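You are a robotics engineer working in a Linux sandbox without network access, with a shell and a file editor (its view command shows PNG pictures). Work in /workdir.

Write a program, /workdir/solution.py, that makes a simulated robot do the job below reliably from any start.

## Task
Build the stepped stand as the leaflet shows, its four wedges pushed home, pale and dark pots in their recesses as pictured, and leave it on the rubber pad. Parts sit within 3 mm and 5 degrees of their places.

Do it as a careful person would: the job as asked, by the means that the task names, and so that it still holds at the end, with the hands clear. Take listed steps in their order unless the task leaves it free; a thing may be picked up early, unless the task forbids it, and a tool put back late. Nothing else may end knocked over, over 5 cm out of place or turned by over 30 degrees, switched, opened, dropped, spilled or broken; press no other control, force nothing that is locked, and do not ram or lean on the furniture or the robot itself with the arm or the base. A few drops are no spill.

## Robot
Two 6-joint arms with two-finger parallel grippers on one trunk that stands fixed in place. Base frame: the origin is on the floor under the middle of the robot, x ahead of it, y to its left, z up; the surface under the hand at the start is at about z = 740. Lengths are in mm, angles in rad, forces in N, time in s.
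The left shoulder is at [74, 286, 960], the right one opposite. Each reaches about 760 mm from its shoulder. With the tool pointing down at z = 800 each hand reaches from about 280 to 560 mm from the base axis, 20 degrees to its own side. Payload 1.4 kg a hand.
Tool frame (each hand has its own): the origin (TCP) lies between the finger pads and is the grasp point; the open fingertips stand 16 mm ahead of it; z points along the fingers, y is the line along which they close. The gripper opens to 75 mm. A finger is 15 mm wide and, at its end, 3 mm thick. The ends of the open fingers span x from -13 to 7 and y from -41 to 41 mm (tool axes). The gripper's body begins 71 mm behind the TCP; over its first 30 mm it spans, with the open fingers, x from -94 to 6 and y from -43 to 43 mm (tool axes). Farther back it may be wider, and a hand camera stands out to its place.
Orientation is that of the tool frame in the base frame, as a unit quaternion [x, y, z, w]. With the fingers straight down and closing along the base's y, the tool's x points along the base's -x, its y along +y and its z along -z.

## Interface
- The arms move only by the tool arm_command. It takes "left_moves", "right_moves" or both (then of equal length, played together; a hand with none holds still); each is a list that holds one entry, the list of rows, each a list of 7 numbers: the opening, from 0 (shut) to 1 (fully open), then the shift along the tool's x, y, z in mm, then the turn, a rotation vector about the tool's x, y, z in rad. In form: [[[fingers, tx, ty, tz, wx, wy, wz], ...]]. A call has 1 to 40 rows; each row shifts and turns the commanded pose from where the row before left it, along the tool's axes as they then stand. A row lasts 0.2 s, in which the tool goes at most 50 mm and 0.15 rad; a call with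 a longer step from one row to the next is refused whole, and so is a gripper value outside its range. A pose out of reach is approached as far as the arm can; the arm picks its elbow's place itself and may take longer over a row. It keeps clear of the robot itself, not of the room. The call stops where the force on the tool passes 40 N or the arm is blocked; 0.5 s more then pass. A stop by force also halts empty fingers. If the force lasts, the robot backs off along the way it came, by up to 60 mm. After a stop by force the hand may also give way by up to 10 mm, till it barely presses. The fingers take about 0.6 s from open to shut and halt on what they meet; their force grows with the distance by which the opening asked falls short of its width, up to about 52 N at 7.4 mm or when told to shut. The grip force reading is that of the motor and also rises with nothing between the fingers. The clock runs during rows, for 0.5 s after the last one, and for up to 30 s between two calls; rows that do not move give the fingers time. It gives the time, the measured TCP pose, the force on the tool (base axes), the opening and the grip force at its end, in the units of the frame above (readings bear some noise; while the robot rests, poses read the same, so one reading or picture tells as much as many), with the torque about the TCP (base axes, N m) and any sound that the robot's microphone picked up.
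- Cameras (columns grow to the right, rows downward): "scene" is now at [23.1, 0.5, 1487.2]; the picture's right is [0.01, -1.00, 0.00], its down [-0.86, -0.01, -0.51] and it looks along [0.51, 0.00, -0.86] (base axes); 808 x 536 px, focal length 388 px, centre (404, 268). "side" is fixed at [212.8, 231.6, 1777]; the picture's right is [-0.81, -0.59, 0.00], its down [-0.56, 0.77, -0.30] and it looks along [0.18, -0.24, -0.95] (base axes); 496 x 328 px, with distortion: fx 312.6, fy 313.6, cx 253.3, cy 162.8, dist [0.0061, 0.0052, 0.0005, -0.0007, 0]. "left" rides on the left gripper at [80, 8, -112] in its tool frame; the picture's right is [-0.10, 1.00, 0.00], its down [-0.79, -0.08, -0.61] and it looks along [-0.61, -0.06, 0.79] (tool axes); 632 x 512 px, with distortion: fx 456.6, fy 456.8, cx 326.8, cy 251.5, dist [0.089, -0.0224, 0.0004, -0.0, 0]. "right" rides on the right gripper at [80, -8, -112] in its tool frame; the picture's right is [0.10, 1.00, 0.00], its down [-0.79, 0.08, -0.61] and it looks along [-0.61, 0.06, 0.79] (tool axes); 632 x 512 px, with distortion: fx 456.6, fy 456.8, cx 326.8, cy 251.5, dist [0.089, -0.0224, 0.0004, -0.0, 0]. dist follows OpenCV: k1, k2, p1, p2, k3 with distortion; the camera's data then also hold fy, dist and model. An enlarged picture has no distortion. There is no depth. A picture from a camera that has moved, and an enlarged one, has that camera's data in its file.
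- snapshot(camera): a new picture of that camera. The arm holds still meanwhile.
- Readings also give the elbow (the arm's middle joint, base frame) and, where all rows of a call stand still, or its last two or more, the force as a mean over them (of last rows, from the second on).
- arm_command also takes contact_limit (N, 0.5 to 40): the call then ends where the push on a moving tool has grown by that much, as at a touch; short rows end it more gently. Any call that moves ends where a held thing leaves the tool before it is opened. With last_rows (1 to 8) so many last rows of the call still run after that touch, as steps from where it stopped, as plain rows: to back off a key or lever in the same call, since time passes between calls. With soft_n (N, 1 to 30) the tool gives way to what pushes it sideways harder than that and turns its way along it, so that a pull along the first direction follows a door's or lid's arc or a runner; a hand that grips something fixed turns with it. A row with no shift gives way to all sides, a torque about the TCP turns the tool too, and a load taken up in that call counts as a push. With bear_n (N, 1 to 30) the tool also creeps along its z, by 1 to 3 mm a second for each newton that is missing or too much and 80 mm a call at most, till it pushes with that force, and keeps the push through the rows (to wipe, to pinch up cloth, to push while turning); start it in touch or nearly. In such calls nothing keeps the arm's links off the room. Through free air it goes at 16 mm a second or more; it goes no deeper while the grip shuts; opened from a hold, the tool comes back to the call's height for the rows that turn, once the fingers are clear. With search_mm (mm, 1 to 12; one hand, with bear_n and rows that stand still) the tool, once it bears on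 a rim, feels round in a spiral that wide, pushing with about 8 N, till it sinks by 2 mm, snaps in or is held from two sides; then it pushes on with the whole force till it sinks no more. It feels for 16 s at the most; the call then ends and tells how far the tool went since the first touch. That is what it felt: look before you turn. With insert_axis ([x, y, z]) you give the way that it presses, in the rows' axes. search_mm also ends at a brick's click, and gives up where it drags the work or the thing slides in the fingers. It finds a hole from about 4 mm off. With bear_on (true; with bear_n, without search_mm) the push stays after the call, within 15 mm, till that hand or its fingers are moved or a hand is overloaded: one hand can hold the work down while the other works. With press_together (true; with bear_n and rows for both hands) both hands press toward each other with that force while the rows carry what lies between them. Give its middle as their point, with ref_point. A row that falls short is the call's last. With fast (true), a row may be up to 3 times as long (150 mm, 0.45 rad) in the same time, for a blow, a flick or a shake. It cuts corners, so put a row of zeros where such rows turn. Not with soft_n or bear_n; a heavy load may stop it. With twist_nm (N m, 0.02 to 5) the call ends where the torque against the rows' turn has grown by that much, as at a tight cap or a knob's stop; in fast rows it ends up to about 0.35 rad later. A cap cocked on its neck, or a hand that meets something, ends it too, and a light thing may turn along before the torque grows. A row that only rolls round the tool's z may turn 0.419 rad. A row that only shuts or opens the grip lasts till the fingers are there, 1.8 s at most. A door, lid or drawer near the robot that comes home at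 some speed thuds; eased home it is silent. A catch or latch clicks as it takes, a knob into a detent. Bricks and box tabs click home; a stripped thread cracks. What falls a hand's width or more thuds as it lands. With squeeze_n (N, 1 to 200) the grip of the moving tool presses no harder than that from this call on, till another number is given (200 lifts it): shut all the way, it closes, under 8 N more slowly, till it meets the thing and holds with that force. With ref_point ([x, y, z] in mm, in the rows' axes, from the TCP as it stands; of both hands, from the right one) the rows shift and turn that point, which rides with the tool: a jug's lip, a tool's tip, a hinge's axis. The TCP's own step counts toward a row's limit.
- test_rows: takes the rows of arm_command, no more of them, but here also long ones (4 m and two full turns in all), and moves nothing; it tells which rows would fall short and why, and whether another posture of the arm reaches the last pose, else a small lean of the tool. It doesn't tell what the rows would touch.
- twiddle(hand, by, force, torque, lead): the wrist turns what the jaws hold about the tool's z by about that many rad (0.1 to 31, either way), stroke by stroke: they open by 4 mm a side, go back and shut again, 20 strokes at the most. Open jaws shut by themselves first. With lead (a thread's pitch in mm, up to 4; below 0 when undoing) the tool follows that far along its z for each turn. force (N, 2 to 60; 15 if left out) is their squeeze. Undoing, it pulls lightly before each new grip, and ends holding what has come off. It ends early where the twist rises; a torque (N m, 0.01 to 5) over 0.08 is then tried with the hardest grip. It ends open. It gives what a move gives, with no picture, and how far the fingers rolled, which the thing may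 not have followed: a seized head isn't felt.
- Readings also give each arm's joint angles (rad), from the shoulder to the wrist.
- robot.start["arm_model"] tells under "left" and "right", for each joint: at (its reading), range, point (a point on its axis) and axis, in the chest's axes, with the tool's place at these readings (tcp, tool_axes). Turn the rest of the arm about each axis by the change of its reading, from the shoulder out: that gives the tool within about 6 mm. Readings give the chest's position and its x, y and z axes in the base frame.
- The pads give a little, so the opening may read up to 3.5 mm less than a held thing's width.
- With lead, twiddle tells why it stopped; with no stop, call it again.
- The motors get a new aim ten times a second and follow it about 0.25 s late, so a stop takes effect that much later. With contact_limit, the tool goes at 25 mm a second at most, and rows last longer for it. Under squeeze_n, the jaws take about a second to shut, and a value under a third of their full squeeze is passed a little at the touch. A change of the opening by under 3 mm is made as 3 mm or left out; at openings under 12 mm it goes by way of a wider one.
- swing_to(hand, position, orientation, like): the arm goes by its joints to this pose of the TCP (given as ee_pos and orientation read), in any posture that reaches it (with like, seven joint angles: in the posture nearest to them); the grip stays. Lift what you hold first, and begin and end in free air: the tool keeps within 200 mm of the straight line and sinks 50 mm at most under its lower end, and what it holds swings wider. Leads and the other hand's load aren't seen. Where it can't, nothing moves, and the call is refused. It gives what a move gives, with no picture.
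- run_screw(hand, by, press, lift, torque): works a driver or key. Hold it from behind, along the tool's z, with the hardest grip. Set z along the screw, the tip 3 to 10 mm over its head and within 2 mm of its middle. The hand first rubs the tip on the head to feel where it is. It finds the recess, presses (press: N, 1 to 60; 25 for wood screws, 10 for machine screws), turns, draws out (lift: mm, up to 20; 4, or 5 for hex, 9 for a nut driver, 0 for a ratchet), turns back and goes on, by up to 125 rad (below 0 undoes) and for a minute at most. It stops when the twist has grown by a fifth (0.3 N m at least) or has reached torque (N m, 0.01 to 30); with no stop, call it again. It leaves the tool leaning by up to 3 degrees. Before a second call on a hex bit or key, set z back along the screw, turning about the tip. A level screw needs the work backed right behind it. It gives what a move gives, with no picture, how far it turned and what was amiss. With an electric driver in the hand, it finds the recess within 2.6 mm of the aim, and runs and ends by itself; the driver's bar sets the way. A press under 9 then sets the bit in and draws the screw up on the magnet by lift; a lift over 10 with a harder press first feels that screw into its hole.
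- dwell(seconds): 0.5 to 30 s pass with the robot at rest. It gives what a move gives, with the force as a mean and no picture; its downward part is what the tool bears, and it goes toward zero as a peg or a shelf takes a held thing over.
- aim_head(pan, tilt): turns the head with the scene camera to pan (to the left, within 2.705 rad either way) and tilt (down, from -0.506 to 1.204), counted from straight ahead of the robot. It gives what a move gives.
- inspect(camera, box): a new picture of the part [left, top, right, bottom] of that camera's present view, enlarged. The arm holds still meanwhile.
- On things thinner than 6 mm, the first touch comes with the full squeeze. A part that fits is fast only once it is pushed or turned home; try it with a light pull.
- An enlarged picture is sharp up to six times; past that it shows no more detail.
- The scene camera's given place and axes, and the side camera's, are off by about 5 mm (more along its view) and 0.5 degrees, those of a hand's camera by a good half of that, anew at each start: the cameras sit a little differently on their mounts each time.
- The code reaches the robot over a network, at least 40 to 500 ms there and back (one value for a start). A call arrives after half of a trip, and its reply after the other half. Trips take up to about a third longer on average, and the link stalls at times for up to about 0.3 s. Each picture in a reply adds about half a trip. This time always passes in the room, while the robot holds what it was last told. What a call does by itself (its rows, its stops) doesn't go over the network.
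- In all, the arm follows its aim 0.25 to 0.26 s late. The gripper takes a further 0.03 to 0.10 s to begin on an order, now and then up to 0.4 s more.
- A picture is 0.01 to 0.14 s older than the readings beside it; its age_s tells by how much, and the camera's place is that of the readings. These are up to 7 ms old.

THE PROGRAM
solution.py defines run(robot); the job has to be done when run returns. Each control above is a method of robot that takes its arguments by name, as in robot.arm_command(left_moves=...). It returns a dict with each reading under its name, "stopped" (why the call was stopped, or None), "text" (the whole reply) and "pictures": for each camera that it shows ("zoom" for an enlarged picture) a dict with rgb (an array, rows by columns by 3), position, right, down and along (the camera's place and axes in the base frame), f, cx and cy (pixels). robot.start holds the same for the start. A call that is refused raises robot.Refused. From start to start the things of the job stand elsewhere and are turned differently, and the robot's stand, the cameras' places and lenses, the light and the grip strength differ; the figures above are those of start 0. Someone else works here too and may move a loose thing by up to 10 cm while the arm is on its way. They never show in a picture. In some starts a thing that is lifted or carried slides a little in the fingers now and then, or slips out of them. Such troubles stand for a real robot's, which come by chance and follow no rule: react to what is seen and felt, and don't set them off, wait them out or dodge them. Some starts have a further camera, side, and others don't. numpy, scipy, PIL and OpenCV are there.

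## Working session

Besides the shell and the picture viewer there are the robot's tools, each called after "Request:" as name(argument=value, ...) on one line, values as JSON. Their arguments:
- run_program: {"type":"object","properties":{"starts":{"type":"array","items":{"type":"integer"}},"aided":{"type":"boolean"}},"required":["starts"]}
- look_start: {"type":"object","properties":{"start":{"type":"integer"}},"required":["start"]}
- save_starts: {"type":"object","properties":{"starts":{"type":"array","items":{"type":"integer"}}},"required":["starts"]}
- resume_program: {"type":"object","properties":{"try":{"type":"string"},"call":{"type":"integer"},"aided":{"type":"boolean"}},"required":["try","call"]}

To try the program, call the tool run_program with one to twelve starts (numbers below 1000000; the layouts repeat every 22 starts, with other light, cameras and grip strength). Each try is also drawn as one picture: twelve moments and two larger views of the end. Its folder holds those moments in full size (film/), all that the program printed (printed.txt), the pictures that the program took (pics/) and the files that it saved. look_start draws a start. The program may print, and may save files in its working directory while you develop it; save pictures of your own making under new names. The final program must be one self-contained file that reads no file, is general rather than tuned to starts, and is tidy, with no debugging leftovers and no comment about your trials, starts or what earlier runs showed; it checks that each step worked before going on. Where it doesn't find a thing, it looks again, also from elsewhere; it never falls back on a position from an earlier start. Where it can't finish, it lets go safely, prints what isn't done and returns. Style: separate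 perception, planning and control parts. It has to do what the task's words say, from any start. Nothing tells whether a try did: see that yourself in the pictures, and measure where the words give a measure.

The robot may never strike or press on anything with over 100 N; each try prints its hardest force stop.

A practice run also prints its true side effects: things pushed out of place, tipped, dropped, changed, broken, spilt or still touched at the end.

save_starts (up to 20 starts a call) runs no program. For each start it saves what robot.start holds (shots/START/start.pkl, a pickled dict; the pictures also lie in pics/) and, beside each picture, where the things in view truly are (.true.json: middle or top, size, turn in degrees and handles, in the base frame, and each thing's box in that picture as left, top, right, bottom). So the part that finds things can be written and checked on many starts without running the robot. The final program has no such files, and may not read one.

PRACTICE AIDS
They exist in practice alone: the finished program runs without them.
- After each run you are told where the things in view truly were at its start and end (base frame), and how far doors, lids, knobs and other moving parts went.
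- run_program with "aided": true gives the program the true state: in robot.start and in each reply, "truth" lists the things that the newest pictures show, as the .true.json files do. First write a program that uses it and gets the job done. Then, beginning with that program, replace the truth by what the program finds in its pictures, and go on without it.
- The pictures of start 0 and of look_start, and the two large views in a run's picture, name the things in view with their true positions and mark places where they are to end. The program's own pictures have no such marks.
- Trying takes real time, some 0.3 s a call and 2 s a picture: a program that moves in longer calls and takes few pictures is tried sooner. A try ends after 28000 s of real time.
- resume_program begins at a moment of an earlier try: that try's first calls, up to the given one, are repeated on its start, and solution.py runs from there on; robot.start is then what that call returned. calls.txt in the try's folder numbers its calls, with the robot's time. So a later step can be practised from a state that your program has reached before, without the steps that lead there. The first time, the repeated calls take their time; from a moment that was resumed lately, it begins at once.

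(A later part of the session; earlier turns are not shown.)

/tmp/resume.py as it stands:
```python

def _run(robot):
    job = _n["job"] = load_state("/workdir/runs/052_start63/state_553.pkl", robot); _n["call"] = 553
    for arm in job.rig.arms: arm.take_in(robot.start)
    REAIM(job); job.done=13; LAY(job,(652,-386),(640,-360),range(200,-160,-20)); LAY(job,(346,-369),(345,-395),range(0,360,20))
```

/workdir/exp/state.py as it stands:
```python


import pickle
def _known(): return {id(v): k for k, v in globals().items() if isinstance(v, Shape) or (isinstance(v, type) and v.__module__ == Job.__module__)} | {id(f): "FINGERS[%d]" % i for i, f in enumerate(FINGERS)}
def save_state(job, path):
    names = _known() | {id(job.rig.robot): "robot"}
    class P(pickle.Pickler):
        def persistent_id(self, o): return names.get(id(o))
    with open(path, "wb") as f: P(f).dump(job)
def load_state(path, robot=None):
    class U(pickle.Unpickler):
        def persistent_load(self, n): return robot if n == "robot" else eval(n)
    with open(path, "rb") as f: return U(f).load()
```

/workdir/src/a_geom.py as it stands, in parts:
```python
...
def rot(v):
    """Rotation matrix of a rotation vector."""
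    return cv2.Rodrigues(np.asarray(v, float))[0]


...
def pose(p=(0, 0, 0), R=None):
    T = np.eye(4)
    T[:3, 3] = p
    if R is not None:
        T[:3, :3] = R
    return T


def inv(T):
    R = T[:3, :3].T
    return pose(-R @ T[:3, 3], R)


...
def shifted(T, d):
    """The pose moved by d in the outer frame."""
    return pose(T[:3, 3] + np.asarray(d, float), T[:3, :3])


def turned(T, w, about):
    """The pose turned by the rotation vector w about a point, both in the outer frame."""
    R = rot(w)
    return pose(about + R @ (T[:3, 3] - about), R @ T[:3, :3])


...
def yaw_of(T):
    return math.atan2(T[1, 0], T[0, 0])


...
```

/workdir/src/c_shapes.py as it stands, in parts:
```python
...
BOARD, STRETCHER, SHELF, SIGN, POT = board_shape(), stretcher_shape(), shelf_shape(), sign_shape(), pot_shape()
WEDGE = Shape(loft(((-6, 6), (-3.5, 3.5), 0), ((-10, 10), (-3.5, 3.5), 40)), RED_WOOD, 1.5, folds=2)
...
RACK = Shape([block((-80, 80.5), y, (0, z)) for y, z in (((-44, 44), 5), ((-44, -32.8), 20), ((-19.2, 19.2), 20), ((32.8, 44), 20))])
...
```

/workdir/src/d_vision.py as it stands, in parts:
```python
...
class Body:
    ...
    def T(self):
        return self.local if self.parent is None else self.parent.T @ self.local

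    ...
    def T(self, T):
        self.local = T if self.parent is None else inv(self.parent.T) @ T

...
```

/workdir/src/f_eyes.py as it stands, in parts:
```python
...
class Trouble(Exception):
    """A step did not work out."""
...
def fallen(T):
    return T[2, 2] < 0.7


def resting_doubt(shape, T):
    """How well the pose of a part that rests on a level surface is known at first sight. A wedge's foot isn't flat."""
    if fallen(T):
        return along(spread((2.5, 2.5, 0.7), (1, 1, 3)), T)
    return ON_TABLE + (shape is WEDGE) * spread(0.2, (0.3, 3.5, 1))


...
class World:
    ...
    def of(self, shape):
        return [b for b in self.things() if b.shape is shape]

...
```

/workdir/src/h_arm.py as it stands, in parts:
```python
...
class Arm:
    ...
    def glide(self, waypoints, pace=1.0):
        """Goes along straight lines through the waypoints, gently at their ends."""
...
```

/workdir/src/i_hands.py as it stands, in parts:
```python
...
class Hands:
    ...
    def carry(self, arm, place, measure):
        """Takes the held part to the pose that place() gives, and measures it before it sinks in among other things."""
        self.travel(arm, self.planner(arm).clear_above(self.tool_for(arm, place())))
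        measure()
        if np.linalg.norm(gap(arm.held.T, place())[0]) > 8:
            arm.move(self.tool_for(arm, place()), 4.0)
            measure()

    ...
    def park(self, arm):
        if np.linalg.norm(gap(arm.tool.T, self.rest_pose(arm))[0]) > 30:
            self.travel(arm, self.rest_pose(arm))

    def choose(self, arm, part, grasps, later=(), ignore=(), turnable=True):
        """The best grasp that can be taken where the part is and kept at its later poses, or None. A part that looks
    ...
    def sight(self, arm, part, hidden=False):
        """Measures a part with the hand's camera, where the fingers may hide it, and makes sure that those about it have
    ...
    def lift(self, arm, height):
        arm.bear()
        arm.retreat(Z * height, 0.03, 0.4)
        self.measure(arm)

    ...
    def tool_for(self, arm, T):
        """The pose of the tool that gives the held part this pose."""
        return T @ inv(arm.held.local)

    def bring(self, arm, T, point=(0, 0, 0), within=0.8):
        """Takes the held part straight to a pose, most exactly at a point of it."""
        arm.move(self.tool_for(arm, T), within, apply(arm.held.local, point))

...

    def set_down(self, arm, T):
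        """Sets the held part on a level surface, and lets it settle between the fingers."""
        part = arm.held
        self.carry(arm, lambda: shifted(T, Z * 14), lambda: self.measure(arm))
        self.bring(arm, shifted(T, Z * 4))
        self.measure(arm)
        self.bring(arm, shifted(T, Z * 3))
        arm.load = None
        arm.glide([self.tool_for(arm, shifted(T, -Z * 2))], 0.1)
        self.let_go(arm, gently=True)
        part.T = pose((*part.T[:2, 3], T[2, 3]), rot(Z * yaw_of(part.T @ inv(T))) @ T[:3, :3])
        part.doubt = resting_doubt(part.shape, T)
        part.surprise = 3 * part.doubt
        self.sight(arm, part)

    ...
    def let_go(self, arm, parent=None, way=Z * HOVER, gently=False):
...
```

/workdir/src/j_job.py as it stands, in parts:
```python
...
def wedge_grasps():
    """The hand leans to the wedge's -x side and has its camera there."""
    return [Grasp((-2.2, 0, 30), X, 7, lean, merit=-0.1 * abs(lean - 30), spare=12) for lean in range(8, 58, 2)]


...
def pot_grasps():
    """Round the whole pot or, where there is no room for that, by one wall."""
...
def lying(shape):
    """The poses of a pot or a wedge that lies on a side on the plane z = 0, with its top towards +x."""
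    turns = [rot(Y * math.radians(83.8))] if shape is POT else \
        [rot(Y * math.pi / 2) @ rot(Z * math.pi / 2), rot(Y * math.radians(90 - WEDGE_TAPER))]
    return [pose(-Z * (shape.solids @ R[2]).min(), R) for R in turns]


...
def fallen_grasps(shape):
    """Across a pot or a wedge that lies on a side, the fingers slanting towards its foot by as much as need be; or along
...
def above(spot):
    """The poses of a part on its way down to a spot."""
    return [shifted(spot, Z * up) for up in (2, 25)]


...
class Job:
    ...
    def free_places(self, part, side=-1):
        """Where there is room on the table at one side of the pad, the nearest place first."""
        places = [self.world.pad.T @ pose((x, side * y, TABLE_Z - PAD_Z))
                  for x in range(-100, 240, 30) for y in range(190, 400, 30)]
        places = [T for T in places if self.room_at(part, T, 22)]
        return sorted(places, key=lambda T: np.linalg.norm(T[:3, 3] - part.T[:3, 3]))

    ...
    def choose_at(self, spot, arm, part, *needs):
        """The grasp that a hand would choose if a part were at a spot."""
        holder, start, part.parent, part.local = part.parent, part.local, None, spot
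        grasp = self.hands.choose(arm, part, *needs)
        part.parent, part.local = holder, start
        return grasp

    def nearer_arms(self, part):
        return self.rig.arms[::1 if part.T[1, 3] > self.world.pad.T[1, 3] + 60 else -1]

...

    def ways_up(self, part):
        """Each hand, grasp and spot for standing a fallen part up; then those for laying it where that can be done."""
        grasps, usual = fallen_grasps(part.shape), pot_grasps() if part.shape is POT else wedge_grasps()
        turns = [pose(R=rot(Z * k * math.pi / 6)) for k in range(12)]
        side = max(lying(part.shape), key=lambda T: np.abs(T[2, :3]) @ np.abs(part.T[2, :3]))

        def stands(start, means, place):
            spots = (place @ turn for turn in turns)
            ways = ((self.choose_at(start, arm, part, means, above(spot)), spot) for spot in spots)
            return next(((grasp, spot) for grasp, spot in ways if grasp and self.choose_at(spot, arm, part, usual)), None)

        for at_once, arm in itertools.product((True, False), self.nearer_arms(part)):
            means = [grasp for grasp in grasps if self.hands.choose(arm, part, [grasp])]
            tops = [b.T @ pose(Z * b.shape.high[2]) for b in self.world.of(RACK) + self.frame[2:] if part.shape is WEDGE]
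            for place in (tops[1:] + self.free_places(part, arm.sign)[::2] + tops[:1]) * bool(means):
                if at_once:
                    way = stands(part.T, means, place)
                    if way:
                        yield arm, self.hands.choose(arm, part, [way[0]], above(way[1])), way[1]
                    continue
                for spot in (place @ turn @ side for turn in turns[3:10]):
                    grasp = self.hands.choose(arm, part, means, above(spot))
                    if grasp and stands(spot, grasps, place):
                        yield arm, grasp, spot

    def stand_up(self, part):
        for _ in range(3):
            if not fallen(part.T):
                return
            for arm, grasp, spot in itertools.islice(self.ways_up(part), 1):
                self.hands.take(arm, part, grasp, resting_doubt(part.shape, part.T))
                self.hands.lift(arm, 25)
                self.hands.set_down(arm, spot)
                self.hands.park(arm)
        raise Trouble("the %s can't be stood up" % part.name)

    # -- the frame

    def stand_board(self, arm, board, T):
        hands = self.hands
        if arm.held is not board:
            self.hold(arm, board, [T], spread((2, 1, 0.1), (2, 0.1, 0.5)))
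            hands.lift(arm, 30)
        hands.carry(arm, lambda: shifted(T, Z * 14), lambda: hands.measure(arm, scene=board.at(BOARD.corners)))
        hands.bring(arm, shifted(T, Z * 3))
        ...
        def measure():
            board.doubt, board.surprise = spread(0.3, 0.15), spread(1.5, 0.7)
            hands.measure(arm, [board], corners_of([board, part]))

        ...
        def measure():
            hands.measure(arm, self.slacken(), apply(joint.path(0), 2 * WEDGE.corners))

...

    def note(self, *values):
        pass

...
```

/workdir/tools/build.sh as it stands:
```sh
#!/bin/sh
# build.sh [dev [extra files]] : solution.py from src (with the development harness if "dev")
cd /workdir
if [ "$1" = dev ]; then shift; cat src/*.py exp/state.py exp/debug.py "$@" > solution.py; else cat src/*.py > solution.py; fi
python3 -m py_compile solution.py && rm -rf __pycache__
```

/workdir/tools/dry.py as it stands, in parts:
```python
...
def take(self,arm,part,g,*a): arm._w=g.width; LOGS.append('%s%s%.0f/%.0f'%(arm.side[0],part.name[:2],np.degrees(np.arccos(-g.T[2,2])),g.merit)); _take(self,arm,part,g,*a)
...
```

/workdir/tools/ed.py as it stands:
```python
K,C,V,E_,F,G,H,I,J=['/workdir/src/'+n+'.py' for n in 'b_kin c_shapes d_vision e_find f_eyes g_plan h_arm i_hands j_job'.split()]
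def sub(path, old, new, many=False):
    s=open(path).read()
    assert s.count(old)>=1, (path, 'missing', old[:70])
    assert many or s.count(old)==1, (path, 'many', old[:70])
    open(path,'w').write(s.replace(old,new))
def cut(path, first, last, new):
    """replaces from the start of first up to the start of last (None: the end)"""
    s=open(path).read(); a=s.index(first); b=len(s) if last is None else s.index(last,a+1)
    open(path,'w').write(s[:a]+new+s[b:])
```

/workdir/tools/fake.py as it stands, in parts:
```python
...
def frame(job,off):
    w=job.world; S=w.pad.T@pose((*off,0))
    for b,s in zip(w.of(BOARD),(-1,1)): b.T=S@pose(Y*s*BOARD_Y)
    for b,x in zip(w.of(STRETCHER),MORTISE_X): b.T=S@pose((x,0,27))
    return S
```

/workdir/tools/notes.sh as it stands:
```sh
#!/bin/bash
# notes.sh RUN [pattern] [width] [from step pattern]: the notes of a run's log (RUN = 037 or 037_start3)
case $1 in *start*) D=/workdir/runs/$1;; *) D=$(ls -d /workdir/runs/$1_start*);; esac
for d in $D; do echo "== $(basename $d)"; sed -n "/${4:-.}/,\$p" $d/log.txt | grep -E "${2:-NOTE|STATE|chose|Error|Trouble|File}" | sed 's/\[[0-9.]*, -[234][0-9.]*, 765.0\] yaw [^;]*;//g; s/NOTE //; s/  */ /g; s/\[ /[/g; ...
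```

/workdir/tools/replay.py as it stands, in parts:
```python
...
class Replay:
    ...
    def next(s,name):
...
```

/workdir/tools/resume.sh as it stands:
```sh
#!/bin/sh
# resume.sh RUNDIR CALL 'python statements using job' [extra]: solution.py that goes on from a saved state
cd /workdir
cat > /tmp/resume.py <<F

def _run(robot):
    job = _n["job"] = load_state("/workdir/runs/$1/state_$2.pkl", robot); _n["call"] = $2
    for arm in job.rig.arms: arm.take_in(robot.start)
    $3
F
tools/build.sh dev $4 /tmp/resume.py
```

```bash
cd /workdir && cp -r src old/src_058 && cat > /tmp/e5.py <<'EOF'
exec(open('/workdir/tools/ed.py').read())
cut(I, "    def set_down(self, arm, T):", "    def note(self", '''    def set_down(self, arm, T, tipped=np.eye(4)):
        """Sets the held part on a level surface, perhaps still tipped, and lets it settle between the fingers."""
        part, low = arm.held, T @ tipped
        self.carry(arm, lambda: shifted(low, Z * 14), lambda: self.measure(arm))
        self.bring(arm, shifted(low, Z * 4))
        self.measure(arm)
        self.bring(arm, shifted(low, Z * 3))
        arm.load = None
        arm.glide([self.tool_for(arm, shifted(low, -Z * 2))], 0.1)
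        self.let_go(arm, gently=True)
        settled = part.T @ inv(tipped)
        part.T = pose((*settled[:2, 3], T[2, 3]), rot(Z * yaw_of(settled @ inv(T))) @ T[:3, :3])
        part.doubt = resting_doubt(part.shape, T)
        part.surprise = 3 * part.doubt
        self.sight(arm, part)

''')
cut(J, "    def ways_up(self, part):", "    # -- the frame", '''    def ways_up(self, part):
        """Each hand, grasp, spot and last tip for standing a fallen part up; then those for laying it where that can be
        done. A pot rights itself from its foot's edge."""
        grasps, usual = fallen_grasps(part.shape), pot_grasps() if part.shape is POT else wedge_grasps()
        turns = [pose(R=rot(Z * k * math.pi / 6)) for k in range(12)]
        tips = [turned(np.eye(4), Y * math.radians(25 * (part.shape is POT)), X * 17)]
        side = max(lying(part.shape), key=lambda T: np.abs(T[2, :3]) @ np.abs(part.T[2, :3]))

        def stands(start, means, place):
            for tip, turn in itertools.product(tips, turns):
                grasp = self.choose_at(start, arm, part, means, above(place @ turn @ tip))
                if grasp and self.choose_at(place @ turn, arm, part, usual):
                    return grasp, place @ turn, tip

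        for at_once, arm in itertools.product((True, False), self.nearer_arms(part)):
            means = [grasp for grasp in grasps if self.hands.choose(arm, part, [grasp])]
            tops = [b.T @ pose(Z * b.shape.high[2]) for b in self.world.of(RACK) + self.frame[2:] if part.shape is WEDGE]
            for place in (tops[1:] + self.free_places(part, arm.sign)[::2] + tops[:1]) * bool(means):
                if at_once:
                    way = stands(part.T, means, place)
                    if way:
                        yield arm, self.hands.choose(arm, part, [way[0]], above(way[1] @ way[2])), *way[1:]
                    continue
                for spot in (place @ turn @ side for turn in turns[3:10]):
                    grasp = self.hands.choose(arm, part, means, above(spot))
                    if grasp and stands(spot, grasps, place):
                        yield arm, grasp, spot

    def stand_up(self, part):
        for _ in range(3):
            if not fallen(part.T):
                return
            for arm, grasp, *spot in itertools.islice(self.ways_up(part), 1):
                self.hands.take(arm, part, grasp, resting_doubt(part.shape, part.T))
                self.hands.lift(arm, 25)
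                self.hands.set_down(arm, *spot)
                self.hands.park(arm)
                break
            else:
                break
        raise Trouble("the %s can't be stood up" % part.name)

''')
EOF
python3 /tmp/e5.py && tools/build.sh dev && tools/notes.sh 052_start60 "STATE pot" 60 && cat tools/dry.py | head -50
```

```text
== 052_start60
[828 1396s] STATE pot 0 1 step 19
[858 1445s] STATE pot 0 -1 step 20
[894 1507s] STATE pot 1 1 step 21
[926 1565s] STATE pot 1 -1 step 22
[961 1626s] STATE pot 2 1 step 23
[997 1689s] STATE pot 2 -1 step 24
"""Plans the whole job on a layout without physics or pictures."""
from fake import *
import traceback
import builtins; builtins.TRUE=lambda w:""
LOGS=[]
def play(self,poses,*a):
    if any(self.posture(T) is None for T in poses): raise Trouble('a place is out of reach')
    sl=min(self.slack(T) for T in poses)
    if sl<0.02: LOGS.append('slack %.2f %s'%(sl,self.side))
    put(self,poses[-1]); self.opening=self.opening if self.held else self.order; self.refresh()
Arm.play=play
def set_fingers(self,w):
    self.order=w; self.opening=w if w else self._w; self.refresh()
Arm.set_fingers=set_fingers
_take=Hands.take
def take(self,arm,part,g,*a): arm._w=g.width; LOGS.append('%s%s%.0f/%.0f'%(arm.side[0],part.name[:2],np.degrees(np.arccos(-g.T[2,2])),g.merit)); _take(self,arm,part,g,*a)
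Hands.take=take
_rake=Hands.slide
def rake(self,arm,part,g,T,pinch): LOGS.append('R%s%.0f/%.0f'%('IM' if pinch else 'AKE',np.linalg.norm(T[:3,3]-part.T[:3,3]),np.degrees(np.arccos(-g.T[2,2])))); _rake(self,arm,part,g,T,pinch)
Hands.slide=rake
Hands.insert=lambda self,arm,j,m:(self.bring(arm,j.path(-5)),self.bring(arm,j.path(j.home)))
Hands.seat=lambda self,arm,j,m:self.bring(arm,j.path(j.home))
Eyes.look=Eyes.check=lambda *a,**k:True
Hands.measure=lambda *a,**k:None
Hands.drive=lambda self,arm,j,*a,**k:self.bring(arm,j.path(j.home))
Job.inspect=Job.review=Job.find_wedges=Job.survey=Job.start_up=Job.measure_tenons=lambda *a:None
def _watch(self):
    for part,place in zip(self.frame,[-Y*BOARD_Y,Y*BOARD_Y]+[(x,0,MORTISE_Z-1) for x in MORTISE_X]): part.parent,part.local=self.stand,pose(place)
Job.watch=_watch
Job.note=lambda self,*a:a[0]=='TROUBLE' and LOGS.append('TROUBLE %s'%a[1])
def thread_on(self):
    self.hold(self.right,self.boards[0]); self.hold(self.left,self.boards[1],[self.stand.T@pose(Y*BOARD_Y)])
    self.hands.bring(self.left,self.stand.T@pose(Y*BOARD_Y))
Job.thread_on=thread_on
def _gu(self,r,u): raise r
Job.give_up=_gu
def dry(st,seed=None):
    job=fake(st); w=job.world; rng=np.random.default_rng(seed or 0); LOGS.clear()
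    for a in job.rig.arms: a.order=a.opening
    job.boards=sorted(w.of(BOARD),key=lambda b:-b.T[1,3]); job.stand=Body('stand',None,w.pad.T@pose((-10,-14,0)))
    pots=[]
    for b in w.of(LEAFLET): b.T=pose((max(b.T[0,3],max(s.T[0,3] for s in w.of(STRETCHER) )+45),*b.T[1:3,3]))
    for b in w.of(POT):
        w.parts.remove(b)
        if seed is None and all(np.linalg.norm(b.T[:3,3]-o.T[:3,3])>65 for o in pots): pots.append(b)
    while len(pots)<6:
        T=w.pad.T@pose((rng.uniform(-134,325),rng.uniform(-414,-156),-4),rot(Z*rng.uniform(-.8,.8)))
        if np.linalg.norm(T[:2,3]-(74,-286))<655 and all(np.linalg.norm(T[:3,3]-o.T[:3,3])>75 for o in pots) and Obstacles([b for b in w.things()+w.fences if b.shape is not TABLE]).clearance([(POT,T,0)],9)>(3 if T[1,3]-w.pad.T[1,3]<-390 else 8): pots.append(Body('pot',POT,T))
    w.parts+=pots; job.pale=[pots[i] for i in rng.permutation(6)[:3]]; job.sort_pots=lambda:None
    t=time.time()
```

```bash
cd /workdir && cat > /tmp/e6.py <<'EOF'
exec(open('/workdir/tools/ed.py').read())
cut(J, "    def stand_up(self, part):", "    # -- the frame", '''    def stand_up(self, part):
        for _ in range(3):
            way = fallen(part.T) and next(self.ways_up(part), None)
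            if not way:
                break
            arm, grasp, *spot = way
            self.hands.take(arm, part, grasp, resting_doubt(part.shape, part.T))
            self.hands.lift(arm, 25)
            self.hands.set_down(arm, *spot)
            self.hands.park(arm)
        if fallen(part.T):
            raise Trouble("the %s can't be stood up" % part.name)

''')
sub(J, "tips = [turned(np.eye(4), Y * math.radians(25 * (part.shape is POT)), X * 17)]",
       "tips = [np.eye(4)] + [turned(np.eye(4), Y * math.radians(25), X * 17)] * (part.shape is POT)")
EOF
python3 /tmp/e6.py && tools/build.sh dev && cd tools && (timeout 560 python3 falls.py 052_start60 828 POT 8 | cut -c1-110 > /tmp/a.txt & timeout 560 python3 falls.py 052_start60 926 POT 8 | cut -c1-110 > /tmp/b.txt; wait; cat /tmp/a.txt /tmp/b.txt)
```

```text
0 [ 397. -316.] top to -174 1s up at [ 411. -312.] rpo43/-11
1 [ 454. -334.] top to 161 2s up at [ 410. -342.] rpo38/-6
2 [ 473. -374.] top to -160 5s up at [ 410. -372.] rpo101/-12 rpo42/-0
3 [ 604. -341.] top to 6 7s up at [ 411. -312.] rpo108/-7 rpo62/-12
4 [ 364. -331.] top to -132 8s up at [ 411. -312.] rpo107/-12 rpo62/-12
5 [ 411. -387.] top to -164 1s FAIL the pot can't be stood up ['stand_up'] 
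6 [ 511. -507.] top to -45 1s FAIL the pot can't be stood up ['stand_up'] 
7 [ 423. -371.] top to -99 17s FAIL the pot can't be stood up ['stand_up'] 
0 [ 288. -347.] top to -174 15s up at [ 320. -341.] rpo90/-5 rpo38/-6
1 [ 345. -365.] top to 161 1s up at [ 350. -372.] rpo47/-11
2 [ 307. -365.] top to 99 2s up at [ 320. -371.] rpo36/-0
3 [ 283. -506.] top to -122 1s FAIL the pot can't be stood up ['stand_up'] 
4 [ 285. -285.] top to -151 2s up at [ 321. -311.] rpo68/-13
5 [ 394. -369.] top to -96 27s up at [ 350. -372.] rpo114/-8 rpo66/-3
6 [ 402. -538.] top to -45 1s FAIL the pot can't be stood up ['stand_up'] 
7 [ 284. -536.] top to 150 1s FAIL the pot can't be stood up ['stand_up'] 
```

```bash
cd /workdir && tools/resume.sh 052_start63 553 'REAIM(job); job.done=13; LAY(job,(346,-369),(365,-385),range(170,530,20)); LAY(job,(652,-386),(650,-350),range(170,-160,-20))' exp/reaim.py
```

```text
(no output)
```

Request:
resume_program(try="052_start63", call=585, aided=true)

```text
start 63: the program ran to its end; ended at 1063 s after 123 calls; force stops 0; side effects: none; picture: runs/059_start63/film.png
truly, at the start (base frame, mm): rubber pad top [365.0, -50.0, 744.0], turned -90.0 degrees; stepped side board middle [350.0, -229.0, 847.0], turned 0.0 degrees; stepped side board middle [350.0, -281.0, 847.0], turned 0.0 degrees; tenoned stretcher middle [514.0, 218.0, 746.0], turned -92.0 degrees; tenoned stretcher middle [568.0, 205.0, 746.0], turned -91.0 degrees; wedge middle [520.0, -309.0, 765.0], turned 0.0 degrees; wedge middle [520.0, -343.0, 765.0], turned 0.0 degrees; wedge middle [520.0, -377.0, 765.0], turned 0.0 degrees; wedge middle [520.0, -411.0, 765.0], turned 0.0 degrees; step shelf middle [265.0, 220.0, 745.0], turned -85.0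 degrees; pale little pot middle [347.0, -370.0, 768.0], turned 27.0 degrees; dark little pot middle [450.0, -338.0, 768.0], turned 30.0 degrees; step shelf middle [356.0, 216.0, 745.0], turned -86.0 degrees; dark little pot middle [655.0, -386.0, 768.0], turned -136.0 degrees; pale little pot middle [540.0, -233.0, 768.0], turned 169.0 degrees; step shelf middle [445.0, 222.0, 745.0], turned -90.0 degrees
truly, at the end (base frame, mm): rubber pad top [365.0, -50.0, 744.0], turned -90.0 degrees; stepped side board middle [355.0, -154.0, 847.0], turned 1.0 degrees; stepped side board middle [353.0, 17.0, 847.0], turned 1.0 degrees; tenoned stretcher middle [414.0, -68.0, 772.0], turned -89.0 degrees; tenoned stretcher middle [290.0, -69.0, 772.0], turned -89.0 degrees; wedge middle [291.0, -169.0, 777.0], turned 91.0 degrees; wedge middle [289.0, 31.0, 779.0], turned -89.0 degrees; wedge middle [415.0, -168.0, 780.0], turned -89.0 degrees; wedge middle [501.0, -66.0, 751.0], turned 0.0 degrees; step shelf middle [265.0, 220.0, 745.0], turned -85.0 degrees; pale little pot middle [357.0, -363.0, 768.0], turned -1.0 degrees; dark little pot middle [456.0, -340.0, 768.0], turned 24.0 degrees; step shelf middle [356.0, 216.0, 745.0], turned -86.0 degrees; dark little pot middle [265.0, -421.0, 768.0], turned 120.0 degrees; pale little pot middle [540.0, -233.0, 768.0], turned 169.0 degrees; step shelf middle [445.0, 222.0, 745.0], turned -90.0 degrees
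```

```bash
cd /workdir && grep "NOTE\|> take" runs/059_start63/log.txt | grep -v "watch" | cut -c1-110 | head -20; grep -c "self.note" src/*.py; awk 'length>130' src/*.py | wc -l; awk 'length>120' src/*.py | wc -l; grep -n "self.note" src/*.py | grep -v "^[^:]*:[0-9]*: *self.note(.*)$" | head
```

```text
[556 868s] > take right pot  
[584 917s] NOTE found [ 355.7 -370.2  758.6] [-5.8 83.9  5.1]
[584 917s] > take right pot  
[614 960s] NOTE final [ 355.4 -362.6  740. ] [ 0.   0.  -0.6] [357.0, -363.0, 768.0] yaw -1.0 tilt 0 z [740.0,
[615 960s] > take right pot  
[646 1013s] NOTE found [ 650.6 -357.9  758.1] [-86.8  48.5  94.3]
[646 1013s] > take right pot  
[675 1063s] NOTE final [ 263.1 -419.5  740. ] [  -0.     0.  -149.9] [357.0, -363.0, 768.0] yaw -1.0 tilt 0 z 
src/a_geom.py:0
src/b_kin.py:0
src/c_shapes.py:0
src/d_vision.py:0
src/e_find.py:0
src/f_eyes.py:0
src/g_plan.py:0
src/h_arm.py:0
src/i_hands.py:5
src/j_job.py:14
8
50
```

```bash
cd /workdir && cat src/b_kin.py; sed -n 1,166p src/c_shapes.py; sed -n 186,220p src/c_shapes.py; sed -n 1,25p src/g_plan.py; sed -n 75,90p src/a_geom.py
```

```text
class Kinematics:
    """Closed-form kinematics of one arm: a yaw joint, three pitch joints and a two-joint wrist."""

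    def __init__(self, model, chest):
        keep = [0, 1, 3, 4, 5, 6]
        self.at = np.array(model["at"])[keep]
        self.limits = np.array(model["range"])[keep]
        self.points = np.array(model["point"])[keep] + chest
        self.axes = np.array([unit(model["axis"][i]) for i in keep])
        u, _, vt = np.linalg.svd(np.array(model["tool_axes"]).T)
        self.home = pose(np.array(model["tcp"]) + chest, u @ vt)
        p, a = self.points, self.axes
        wrist = p[4] + a[4] * ((p[5] - p[4]) @ a[4])
        self.wrist_in_tool = apply(inv(self.home), wrist)
        self.base = p[0]
        out = np.cross(a[1], Z)
        self.shoulder = np.array([(p[1] - p[0]) @ out, p[1][2]])
        self.lengths = [np.linalg.norm(v) for v in (p[2] - p[1], p[3] - p[2], wrist - p[3])]
        self.bend = math.atan2((p[3] - p[2]) @ out, (p[3] - p[2])[2]) - self.at[1] - self.at[2]
        self.signs = np.sign([a[0][2], a[4] @ out, -a[5] @ self.home[:3, 2]])

    def frames(self, q):
        """The motion of each link from the model's posture to posture q."""
        T, result = np.eye(4), []
        for p, a, angle in zip(self.points, self.axes, np.asarray(q) - self.at):
            R = rot(a * angle)
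            T = T @ pose(p - R @ p, R)
            result.append(T)
        return result

    def forward(self, q):
        return self.frames(q)[-1] @ self.home

    def joint_places(self, q):
        return np.array([apply(T, p) for T, p in zip(self.frames(q), self.points)])

    def jacobian(self, q):
        frames = self.frames(q)
        tcp = (frames[-1] @ self.home)[:3, 3]
        axes = np.array([T[:3, :3] @ a for T, a in zip(frames, self.axes)])
        places = np.array([apply(T, p) for T, p in zip(frames, self.points)])
        return np.vstack([np.cross(axes, tcp - places).T, axes.T])

    def inverse(self, T):
        """Joint angles for a tool pose, or None where it is too far or too near."""
        wrist = apply(T, self.wrist_in_tool)
        dx, dy = wrist[:2] - self.base[:2]
        heading = math.atan2(dy, dx)
        out = np.array([math.cos(heading), math.sin(heading), 0.0])
        side = np.array([-out[1], out[0], 0.0])
        z = T[:3, 2]
        pitch = math.atan2(z @ out, z[2]) % (2 * math.pi)
        upper, fore, drop = self.lengths
        r = math.hypot(dx, dy) - self.shoulder[0] - drop * math.sin(pitch)
        h = wrist[2] - self.shoulder[1] - drop * math.cos(pitch)
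        c = (r * r + h * h - upper ** 2 - fore ** 2) / (2 * upper * fore)
        if abs(c) >= 1:
            return None
        elbow = math.acos(c)
        q2 = math.atan2(r, h) - math.atan2(fore * math.sin(elbow), upper + fore * c)
        q3 = elbow - self.bend
        swing = math.asin(max(-1.0, min(1.0, z @ side)))
        back = math.cos(pitch) * out - math.sin(pitch) * Z
        roll = math.atan2(np.cross(back, T[:3, 0]) @ z, back @ T[:3, 0])
        return np.array([self.signs[0] * heading, q2, q3, pitch - q2 - q3,
                         math.pi / 2 + self.signs[1] * swing, -self.signs[2] * roll])

    def slack(self, q):
        """How far, in rad, a posture keeps from the joints' ends; below 0 if there is none."""
        if q is None:
            return -1.0
        straight = 0.35 * (q[2] + self.bend - 0.1)
        return float(min((q - self.limits[:, 0]).min(), (self.limits[:, 1] - q).min(), straight))


def skew(v):
    return np.cross(np.eye(3), v)


class Calibration:
    """What lies between an arm's readings and its true tool pose, learnt from what the hand's camera sees.

    The state holds a shift and a turn of the base, the joints' offsets, a shift of the tool, and a local rest that
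    fades as the arm moves on."""

    BACKLASH = 0.002
    LOCAL = np.array([0.7] * 3 + [0.0028] * 3)

    def __init__(self, kinematics, usual):
        self.kin = kinematics
        self.state = np.zeros(21)
        self.state[7] = 0.008
        spreads = np.r_[5.0, 5.0, 3.0, 0.006, 0.006, 0.01, 0.009, 0.012, 0.016, 0.035, 0.03, 0.045, [2.0] * 3, self.LOCAL]
        mix = np.eye(21)
        mix[:3, 8:12] = -kinematics.jacobian(usual)[:3, 2:]
        self.doubt = (mix * spreads ** 2) @ mix.T
        self.drift = self.doubt / 4000
        self.play = 0.0
        self.q = self.read = None

    def follow(self, q, read):
        """Takes in a new reading."""
        if self.q is not None:
            self.play = float(np.clip(self.play - (q[0] - self.q[0]), -self.BACKLASH, self.BACKLASH))
            d, w = gap(self.read, read)
            way = np.linalg.norm(d) / 80 + np.linalg.norm(w) / 0.4
            fade = np.r_[np.ones(15), [math.exp(-way - 0.1) if way else 1.0] * 6]
            self.state *= fade
            self.doubt *= np.outer(fade, fade)
            self.doubt += np.diag((1 - fade ** 2) * np.r_[np.zeros(15), self.LOCAL ** 2]) + min(way, 1) * self.drift
        self.q, self.read = q, read

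    def _parts(self):
        x, base = self.state, self.kin.base
        offsets = x[6:12] + np.eye(6)[0] * self.play
        return shifted(turned(np.eye(4), x[3:6], base), x[:3]), offsets, pose(x[12:15] + x[15:18], rot(x[18:]))

    def true_pose(self):
        base, offsets, tool = self._parts()
        return base @ self.kin.forward(self.q + offsets) @ inv(self.kin.forward(self.q)) @ self.read @ tool

    def posture_for(self, T):
        """The joint readings at which the tool truly has this pose, or None."""
        base, offsets, tool = self._parts()
        q = self.kin.inverse(inv(base) @ T @ inv(tool))
        return None if q is None else q - offsets

    def _sensitivity(self):
        back = block_diag(*[self.read[:3, :3].T] * 2)
        base = np.block([[np.eye(3), -skew(self.read[:3, 3] - self.kin.base)], [np.zeros((3, 3)), np.eye(3)]])
        return np.hstack([back @ base, back @ self.kin.jacobian(self.q), np.eye(6)[:, :3], np.eye(6)])

    def tool_doubt(self):
        A = self._sensitivity()
        return A @ self.doubt @ A.T

    def learn(self, seen, doubt):
        """Takes in where a fit, begun from true_pose and tool_doubt, has put the tool, and its remaining doubt."""
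        def error():
            T = inv(self.true_pose()) @ seen
            return np.r_[T[:3, 3], rotvec(T)]

        self.doubt *= np.clip(error() @ np.linalg.solve(self.tool_doubt(), error()) / 12, 1, 3)
        A, before = self._sensitivity(), self.tool_doubt()
        gain = self.doubt @ A.T @ np.linalg.inv(before)
        for _ in range(2):
            self.state += gain @ error()
        self.doubt -= gain @ (before - doubt) @ gain.T


# ---------------------------------------------------------------- the kit and the robot as solids

FACES = np.array([(0, 3, 2, 1), (4, 5, 6, 7), (0, 1, 5, 4), (1, 2, 6, 5), (2, 3, 7, 6), (3, 0, 4, 7)])
RIDGES = [(i, (i + 1) % 4) for i in range(4)] + [(4 + i, 4 + (i + 1) % 4) for i in range(4)] \
    + [(i, i + 4) for i in range(4)]
RED_WOOD, WOOD, GREY, DARK, GREEN, DEEP_GREEN = 2, 1, 0, -0.01, -1, -2


def prism(quad, axis, low, high):
    """A four-cornered outline drawn out along an axis."""
    return np.array([np.insert(np.asarray(c, float), axis, level) for level in (low, high) for c in quad])


def block(x, y, z):
    return prism([(x[0], y[0]), (x[1], y[0]), (x[1], y[1]), (x[0], y[1])], 2, *z)


def loft(*levels):
    """Solids between rectangles (x range, y range, z) stacked along z."""
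    rings = [block(x, y, (z, z))[:4] for x, y, z in levels]
    return [np.vstack(pair) for pair in zip(rings, rings[1:])]


def mirrored(solids, axis):
    flip = np.where(np.arange(3) == axis, -1.0, 1.0)
    return list(solids) + [s * flip for s in solids]


def planes_of(solids):
    quads = solids[:, FACES]
    normals = np.cross(quads[:, :, 2] - quads[:, :, 0], quads[:, :, 3] - quads[:, :, 1])
    normals /= np.linalg.norm(normals, axis=-1, keepdims=True)
    middles = quads.mean(2)
    normals *= np.sign(((middles - solids.mean(1)[:, None]) * normals).sum(-1))[..., None]
    return normals, (normals * middles).sum(-1)


class Shape:
    """A union of convex six-sided solids."""

    def __init__(self, solids, tint=WOOD, spacing=4.0, hull=None, folds=1):
        self.solids = np.array(solids, float)
        self.symmetries = [pose(R=rot(Z * 2 * math.pi * k / folds)) for k in range(folds)]
        self.normals, self.offsets = planes_of(self.solids)
        self.tint, self.spacing = tint, spacing
        corners = self.solids.reshape(-1, 3)
        self.low, self.high = corners.min(0), corners.max(0)
        self.middle = (self.low + self.high) / 2
        self.corners = block(*zip(self.low, self.high))
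        self.hull = hull or self

    def heft(self):
        """The weight in N, if it is of light wood, and where that acts."""
        volumes = np.array([ConvexHull(solid).volume for solid in self.solids])
        return 5e-6 * volumes.sum(), volumes @ self.solids.mean(1) / volumes.sum()

    def distance(self, points):
        """A lower bound of the distance from the shape; below 0 inside."""
        heights = points @ self.normals.reshape(-1, 3).T - self.offsets.ravel()
        return heights.reshape(len(points), -1, 6).max(2).min(1)

    def pierce(self, origin, rays):
        """How far along each ray it first meets the shape, and the normal there."""
        slope = (rays @ self.normals.reshape(-1, 3).T).reshape(len(rays), -1, 6)
        slope = np.where(np.abs(slope) < 1e-9, 1e-9, slope)
        t = (self.offsets - self.normals @ origin) / slope
        entries = np.where(slope < 0, t, -np.inf)
        entry, leave = entries.max(2), np.where(slope > 0, t, np.inf).min(2)
        entry = np.where((entry <= leave) & (entry > 0), entry, np.inf)
        rows, solid = np.arange(len(rays)), entry.argmin(1)
        return entry[rows, solid], self.normals[solid, entries[rows, solid].argmax(1)]

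    def _ridge_points(self, spacing, ends):
        points, tangents = [], []
        for solid in self.solids:
            for i, j in RIDGES:
                run = solid[j] - solid[i]
                n = max(1, round(np.linalg.norm(run) / spacing))
                s = np.linspace(0, 1, n + 1) if ends else (np.arange(n) + 0.5) / n
                points.append(solid[i] + s[:, None] * run)
                tangents.append(np.tile(unit(run), (len(s), 1)))
        return np.vstack(points), np.vstack(tangents)

    def edges(self):
        """Points on the creases of the surface, with the creases' directions."""
        points, tangents = self._ridge_points(self.spacing, ends=False)
        u = np.cross(tangents, (0.37, 0.59, 0.72))
        u /= np.linalg.norm(u, axis=1, keepdims=True)
        v = np.cross(tangents, u)
        inside = np.mean([self.distance(points + 0.1 * (math.cos(a) * u + math.sin(a) * v)) < 1e-6
                          for a in np.linspace(0, 2 * math.pi, 24, endpoint=False)], axis=0)
        crease = np.flatnonzero((np.abs(inside - 0.5) > 0.1) & (inside < 0.9))
        _, first = np.unique(np.round(points[crease], 1), axis=0, return_index=True)
        return points[crease[first]], tangents[crease[first]]

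    def outline(self):
        """Points along all ridges, for clearance tests."""
        points, _ = self._ridge_points(9.0, ends=True)
        _, first = np.unique(np.round(points / 3), axis=0, return_index=True)
        return points[first]


TABLE_Z, PAD_Z = 740.0, 744.0
BOARD_Y = 86.0
STEP_X, STEP_Z = (-74.5, -12.5, 49.5), (58.0, 90.0, 122.0)
MORTISE_X, MORTISE_Z = (-64.5, 59.5), 28.0
POST_X, SLOT_Z = 93.0, 183.0
TENON_END, TENON, DROOP = 124.0, 44.0, 5.7
RECESS_Y, RECESS_Z = 40.0, 6.0
NOTCH_DEPTH = 10.0
PALE_SIDE = (1, -1, 1)
WEDGE_TAPER, WEDGE_HOME, SLOT_END = 5.7, 18.5, 107.7


def board_shape():
    def slab(x, z):
        return block(x, (-6, 6), z)

    a, b = MORTISE_X
    low, high = MORTISE_Z - 7, MORTISE_Z + 7.3
    solids = [slab((-105.5, 105.5), (0, low)), slab((-105.5, 105.5), (high, STEP_Z[0]))]
    solids += [slab(x, (low, high)) for x in ((-105.5, a - 10.8), (a + 10.8, b - 10.8), (b + 10.8, 105.5))]
    solids += [slab((STEP_X[i] - 31, 105.5), STEP_Z[i - 1:i + 1]) for i in (1, 2)]
    for x, z in zip(STEP_X, STEP_Z):
        solids += loft(*(((x - half, x + half), (-6, 6), z + up) for half, up in ((10, 0), (10, 8), (8, 10))))
    solids += [slab((80.5, 105.5), (STEP_Z[2], SLOT_Z))]
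    prong = loft(*(((half, 12.5), (-6, 6), z) for half, z in ((3.8, SLOT_Z), (3.8, 202), (5.2, 205))))
    solids += [s + (POST_X, 0, 0) for s in mirrored(prong, 0)]
    return Shape(solids)


def stretcher_shape():
    z = (-6, 6)
    end = [block((-10, 10), (80, 91), z), block((-10, 10), (SLOT_END, 121), z),
           prism([(-10, 121), (10, 121), (7, TENON_END), (-7, TENON_END)], 2, *z)]
    end += mirrored([block((4.2, 10), (91, SLOT_END), z)], 0)
    return Shape([block((-16, 16), (-80, 80), z)] + mirrored(end, 1), spacing=3.0, folds=2)


def shelf_shape():
    x, z = (-29, 29), (0, 10)
    half = [block(x, (60, BOARD_Y - 6.8), z), block(x, (BOARD_Y + 6.8, 108), z), block((-20, 20), (20, 60), (0, RECESS_Z))]
    half += mirrored([block((20, 29), (20, 60), z), block((10.8, 29), (BOARD_Y - 6.8, BOARD_Y + 6.8), z)], 0)
    return Shape([block(x, (-20, 20), z)] + mirrored(half, 1), folds=2)


def sign_shape():
    x, z = (-3, 3), (0, NOTCH_DEPTH)
    return Shape([block(x, (-108, 108), (NOTCH_DEPTH, 45.3)), block(x, (7 - BOARD_Y, BOARD_Y - 7), z)]
                 + mirrored([block(x, (BOARD_Y + 7, 108), z)], 1), DEEP_GREEN)


def pot_shape():
    def half(z):
        return 18 + 6 * z / 55

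    def panel(low, high):
        """A piece of one wall between two levels (y range, z)."""
        return loft(*(((half(z) - 4, half(z)), y, z) for y, z in (low, high)))

    rim = 50.0


def finger_shape(side):
    levels = ((-7.2, 2.4, 16), (-9.9, 3.2, 13), (-18.2, 4.8, 4), (-24.5, 6.3, -6), (-31.3, 10, -18), (-47.3, 19.4, -40),
              (-97, 30, -59), (-97, 30, -70))
    shape = Shape(np.array(loft(*(((back, 5), (0.48, outer), z) for back, outer, z in levels))) * (1, side, 1), DARK, 1.0)
    points, tangents = shape.edges
    shape.edges = points[points[:, 2] > -30], tangents[points[:, 2] > -30]
    return shape


def palm_shape(side):
    """The gripper's body with its motor and the camera on its stalk."""
    lens = block((-12, 12), (-12, 12), (-32, 2)) @ rot(Y * -0.655).T + (80, 8 * side, -112)
    return Shape([block((-97, 6), (-45, 45), (-92, -60)), block((-75, -13), (-31, 31), (-200, -92)),
                  block((-13, 80), (-14, 14), (-134, -118)), lens], GREY)


def link_solids(kinematics):
    """The upper arm, the forearm and the wrist link, each with its pose in the model's posture."""
    joints = [*kinematics.points[1:4], apply(kinematics.home, kinematics.wrist_in_tool)]
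    widths = (((-36, 36), (-36, 36), 42), ((-95, 36), (-40, 36), 39), ((-72, 36), (-72, 32), 36))
    solids = []
    for a, b, (near, far, half) in zip(joints, joints[1:], widths):
        side, along = kinematics.axes[1], unit(b - a)
        shape = Shape(loft((near, (-half, half), -36), (far, (2 - half, half - 2), np.linalg.norm(b - a) + 33)), GREY)
        solids.append((shape, pose(a, np.array([np.cross(side, along), side, along]).T)))
    return solids


FINGERS = finger_shape(1), finger_shape(-1)


# ---------------------------------------------------------------- planning: clearance, grasps and routes

def hand_pose(point, front, lean=0.0, tip=0.0):
    """The tool at a point, its camera behind it as seen along the level direction front. Its fingers lean to the
    front by lean and, across that, to the left by tip (degrees)."""
    front = unit(front)
    level = np.array([-front, np.cross(Z, front), -Z]).T
    return pose(point, rot(front * math.radians(tip)) @ level @ rot(Y * -math.radians(lean)))


def finger_poses(opening):
    return [(shape, pose(Y * side * opening / 2)) for shape, side in zip(FINGERS, (1, -1))]


def separation(a, b, b_in_a, enough):
    """The distance between two shapes, or enough if it is more."""
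    for solid, points in ((a, apply(b_in_a, b.outline)), (b, apply(inv(b_in_a), a.outline))):
        points = points[((points > solid.low - enough) & (points < solid.high + enough)).all(1)]
        if len(points):
            enough = min(enough, solid.distance(points).min())
    return enough


    return (a + period / 2) % period - period / 2
```

```bash
cd /workdir && cat > tools/unused.py <<'EOF'
import ast,sys,re,collections
s=open(sys.argv[1]).read(); t=ast.parse(s)
uses=collections.Counter()
for n in ast.walk(t):
    if isinstance(n,ast.Name) and isinstance(n.ctx,ast.Load): uses[n.id]+=1
    if isinstance(n,ast.Attribute) and isinstance(n.ctx,ast.Load): uses[n.attr]+=1
defs=set()
for n in ast.walk(t):
    if isinstance(n,(ast.FunctionDef,ast.ClassDef)): defs.add(n.name)
    if isinstance(n,ast.Attribute) and isinstance(n.ctx,ast.Store): defs.add(n.attr)
    if isinstance(n,ast.Name) and isinstance(n.ctx,ast.Store): defs.add(n.id)
    if isinstance(n,(ast.Import,ast.ImportFrom)): defs|={a.asname or a.name for a in n.names}
print('unused',sorted(d for d in defs if not uses[d] and not d.startswith('_')))
import builtins
for f in ast.walk(t):
    if isinstance(f,ast.FunctionDef):
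        loads={n.id for n in ast.walk(f) if isinstance(n,ast.Name) and isinstance(n.ctx,ast.Load)}
        st={n.id for n in ast.walk(f) if isinstance(n,ast.Name) and isinstance(n.ctx,ast.Store)}|{a.arg for a in f.args.args}
        u=[v for v in st-loads if v not in('_','self')]
        if u: print(f.name,u)
args={a.arg for n in ast.walk(t) if isinstance(n,(ast.FunctionDef,ast.Lambda)) for a in n.args.args+[x for x in (n.args.vararg,n.args.kwarg) if x]}|{n.name for n in ast.walk(t) if isinstance(n,ast.ExceptHandler)}
print('undefined',sorted({n.id for n in ast.walk(t) if isinstance(n,ast.Name)}-defs-args-set(dir(builtins))))
EOF
cat src/*.py > /tmp/all.py; python3 tools/unused.py /tmp/all.py
```

```text
unused ['d0', 'd1', 'joint_places', 'wrap']
__init__ ['d1', 'd0']
undefined ['P6', 'TRUE']
```

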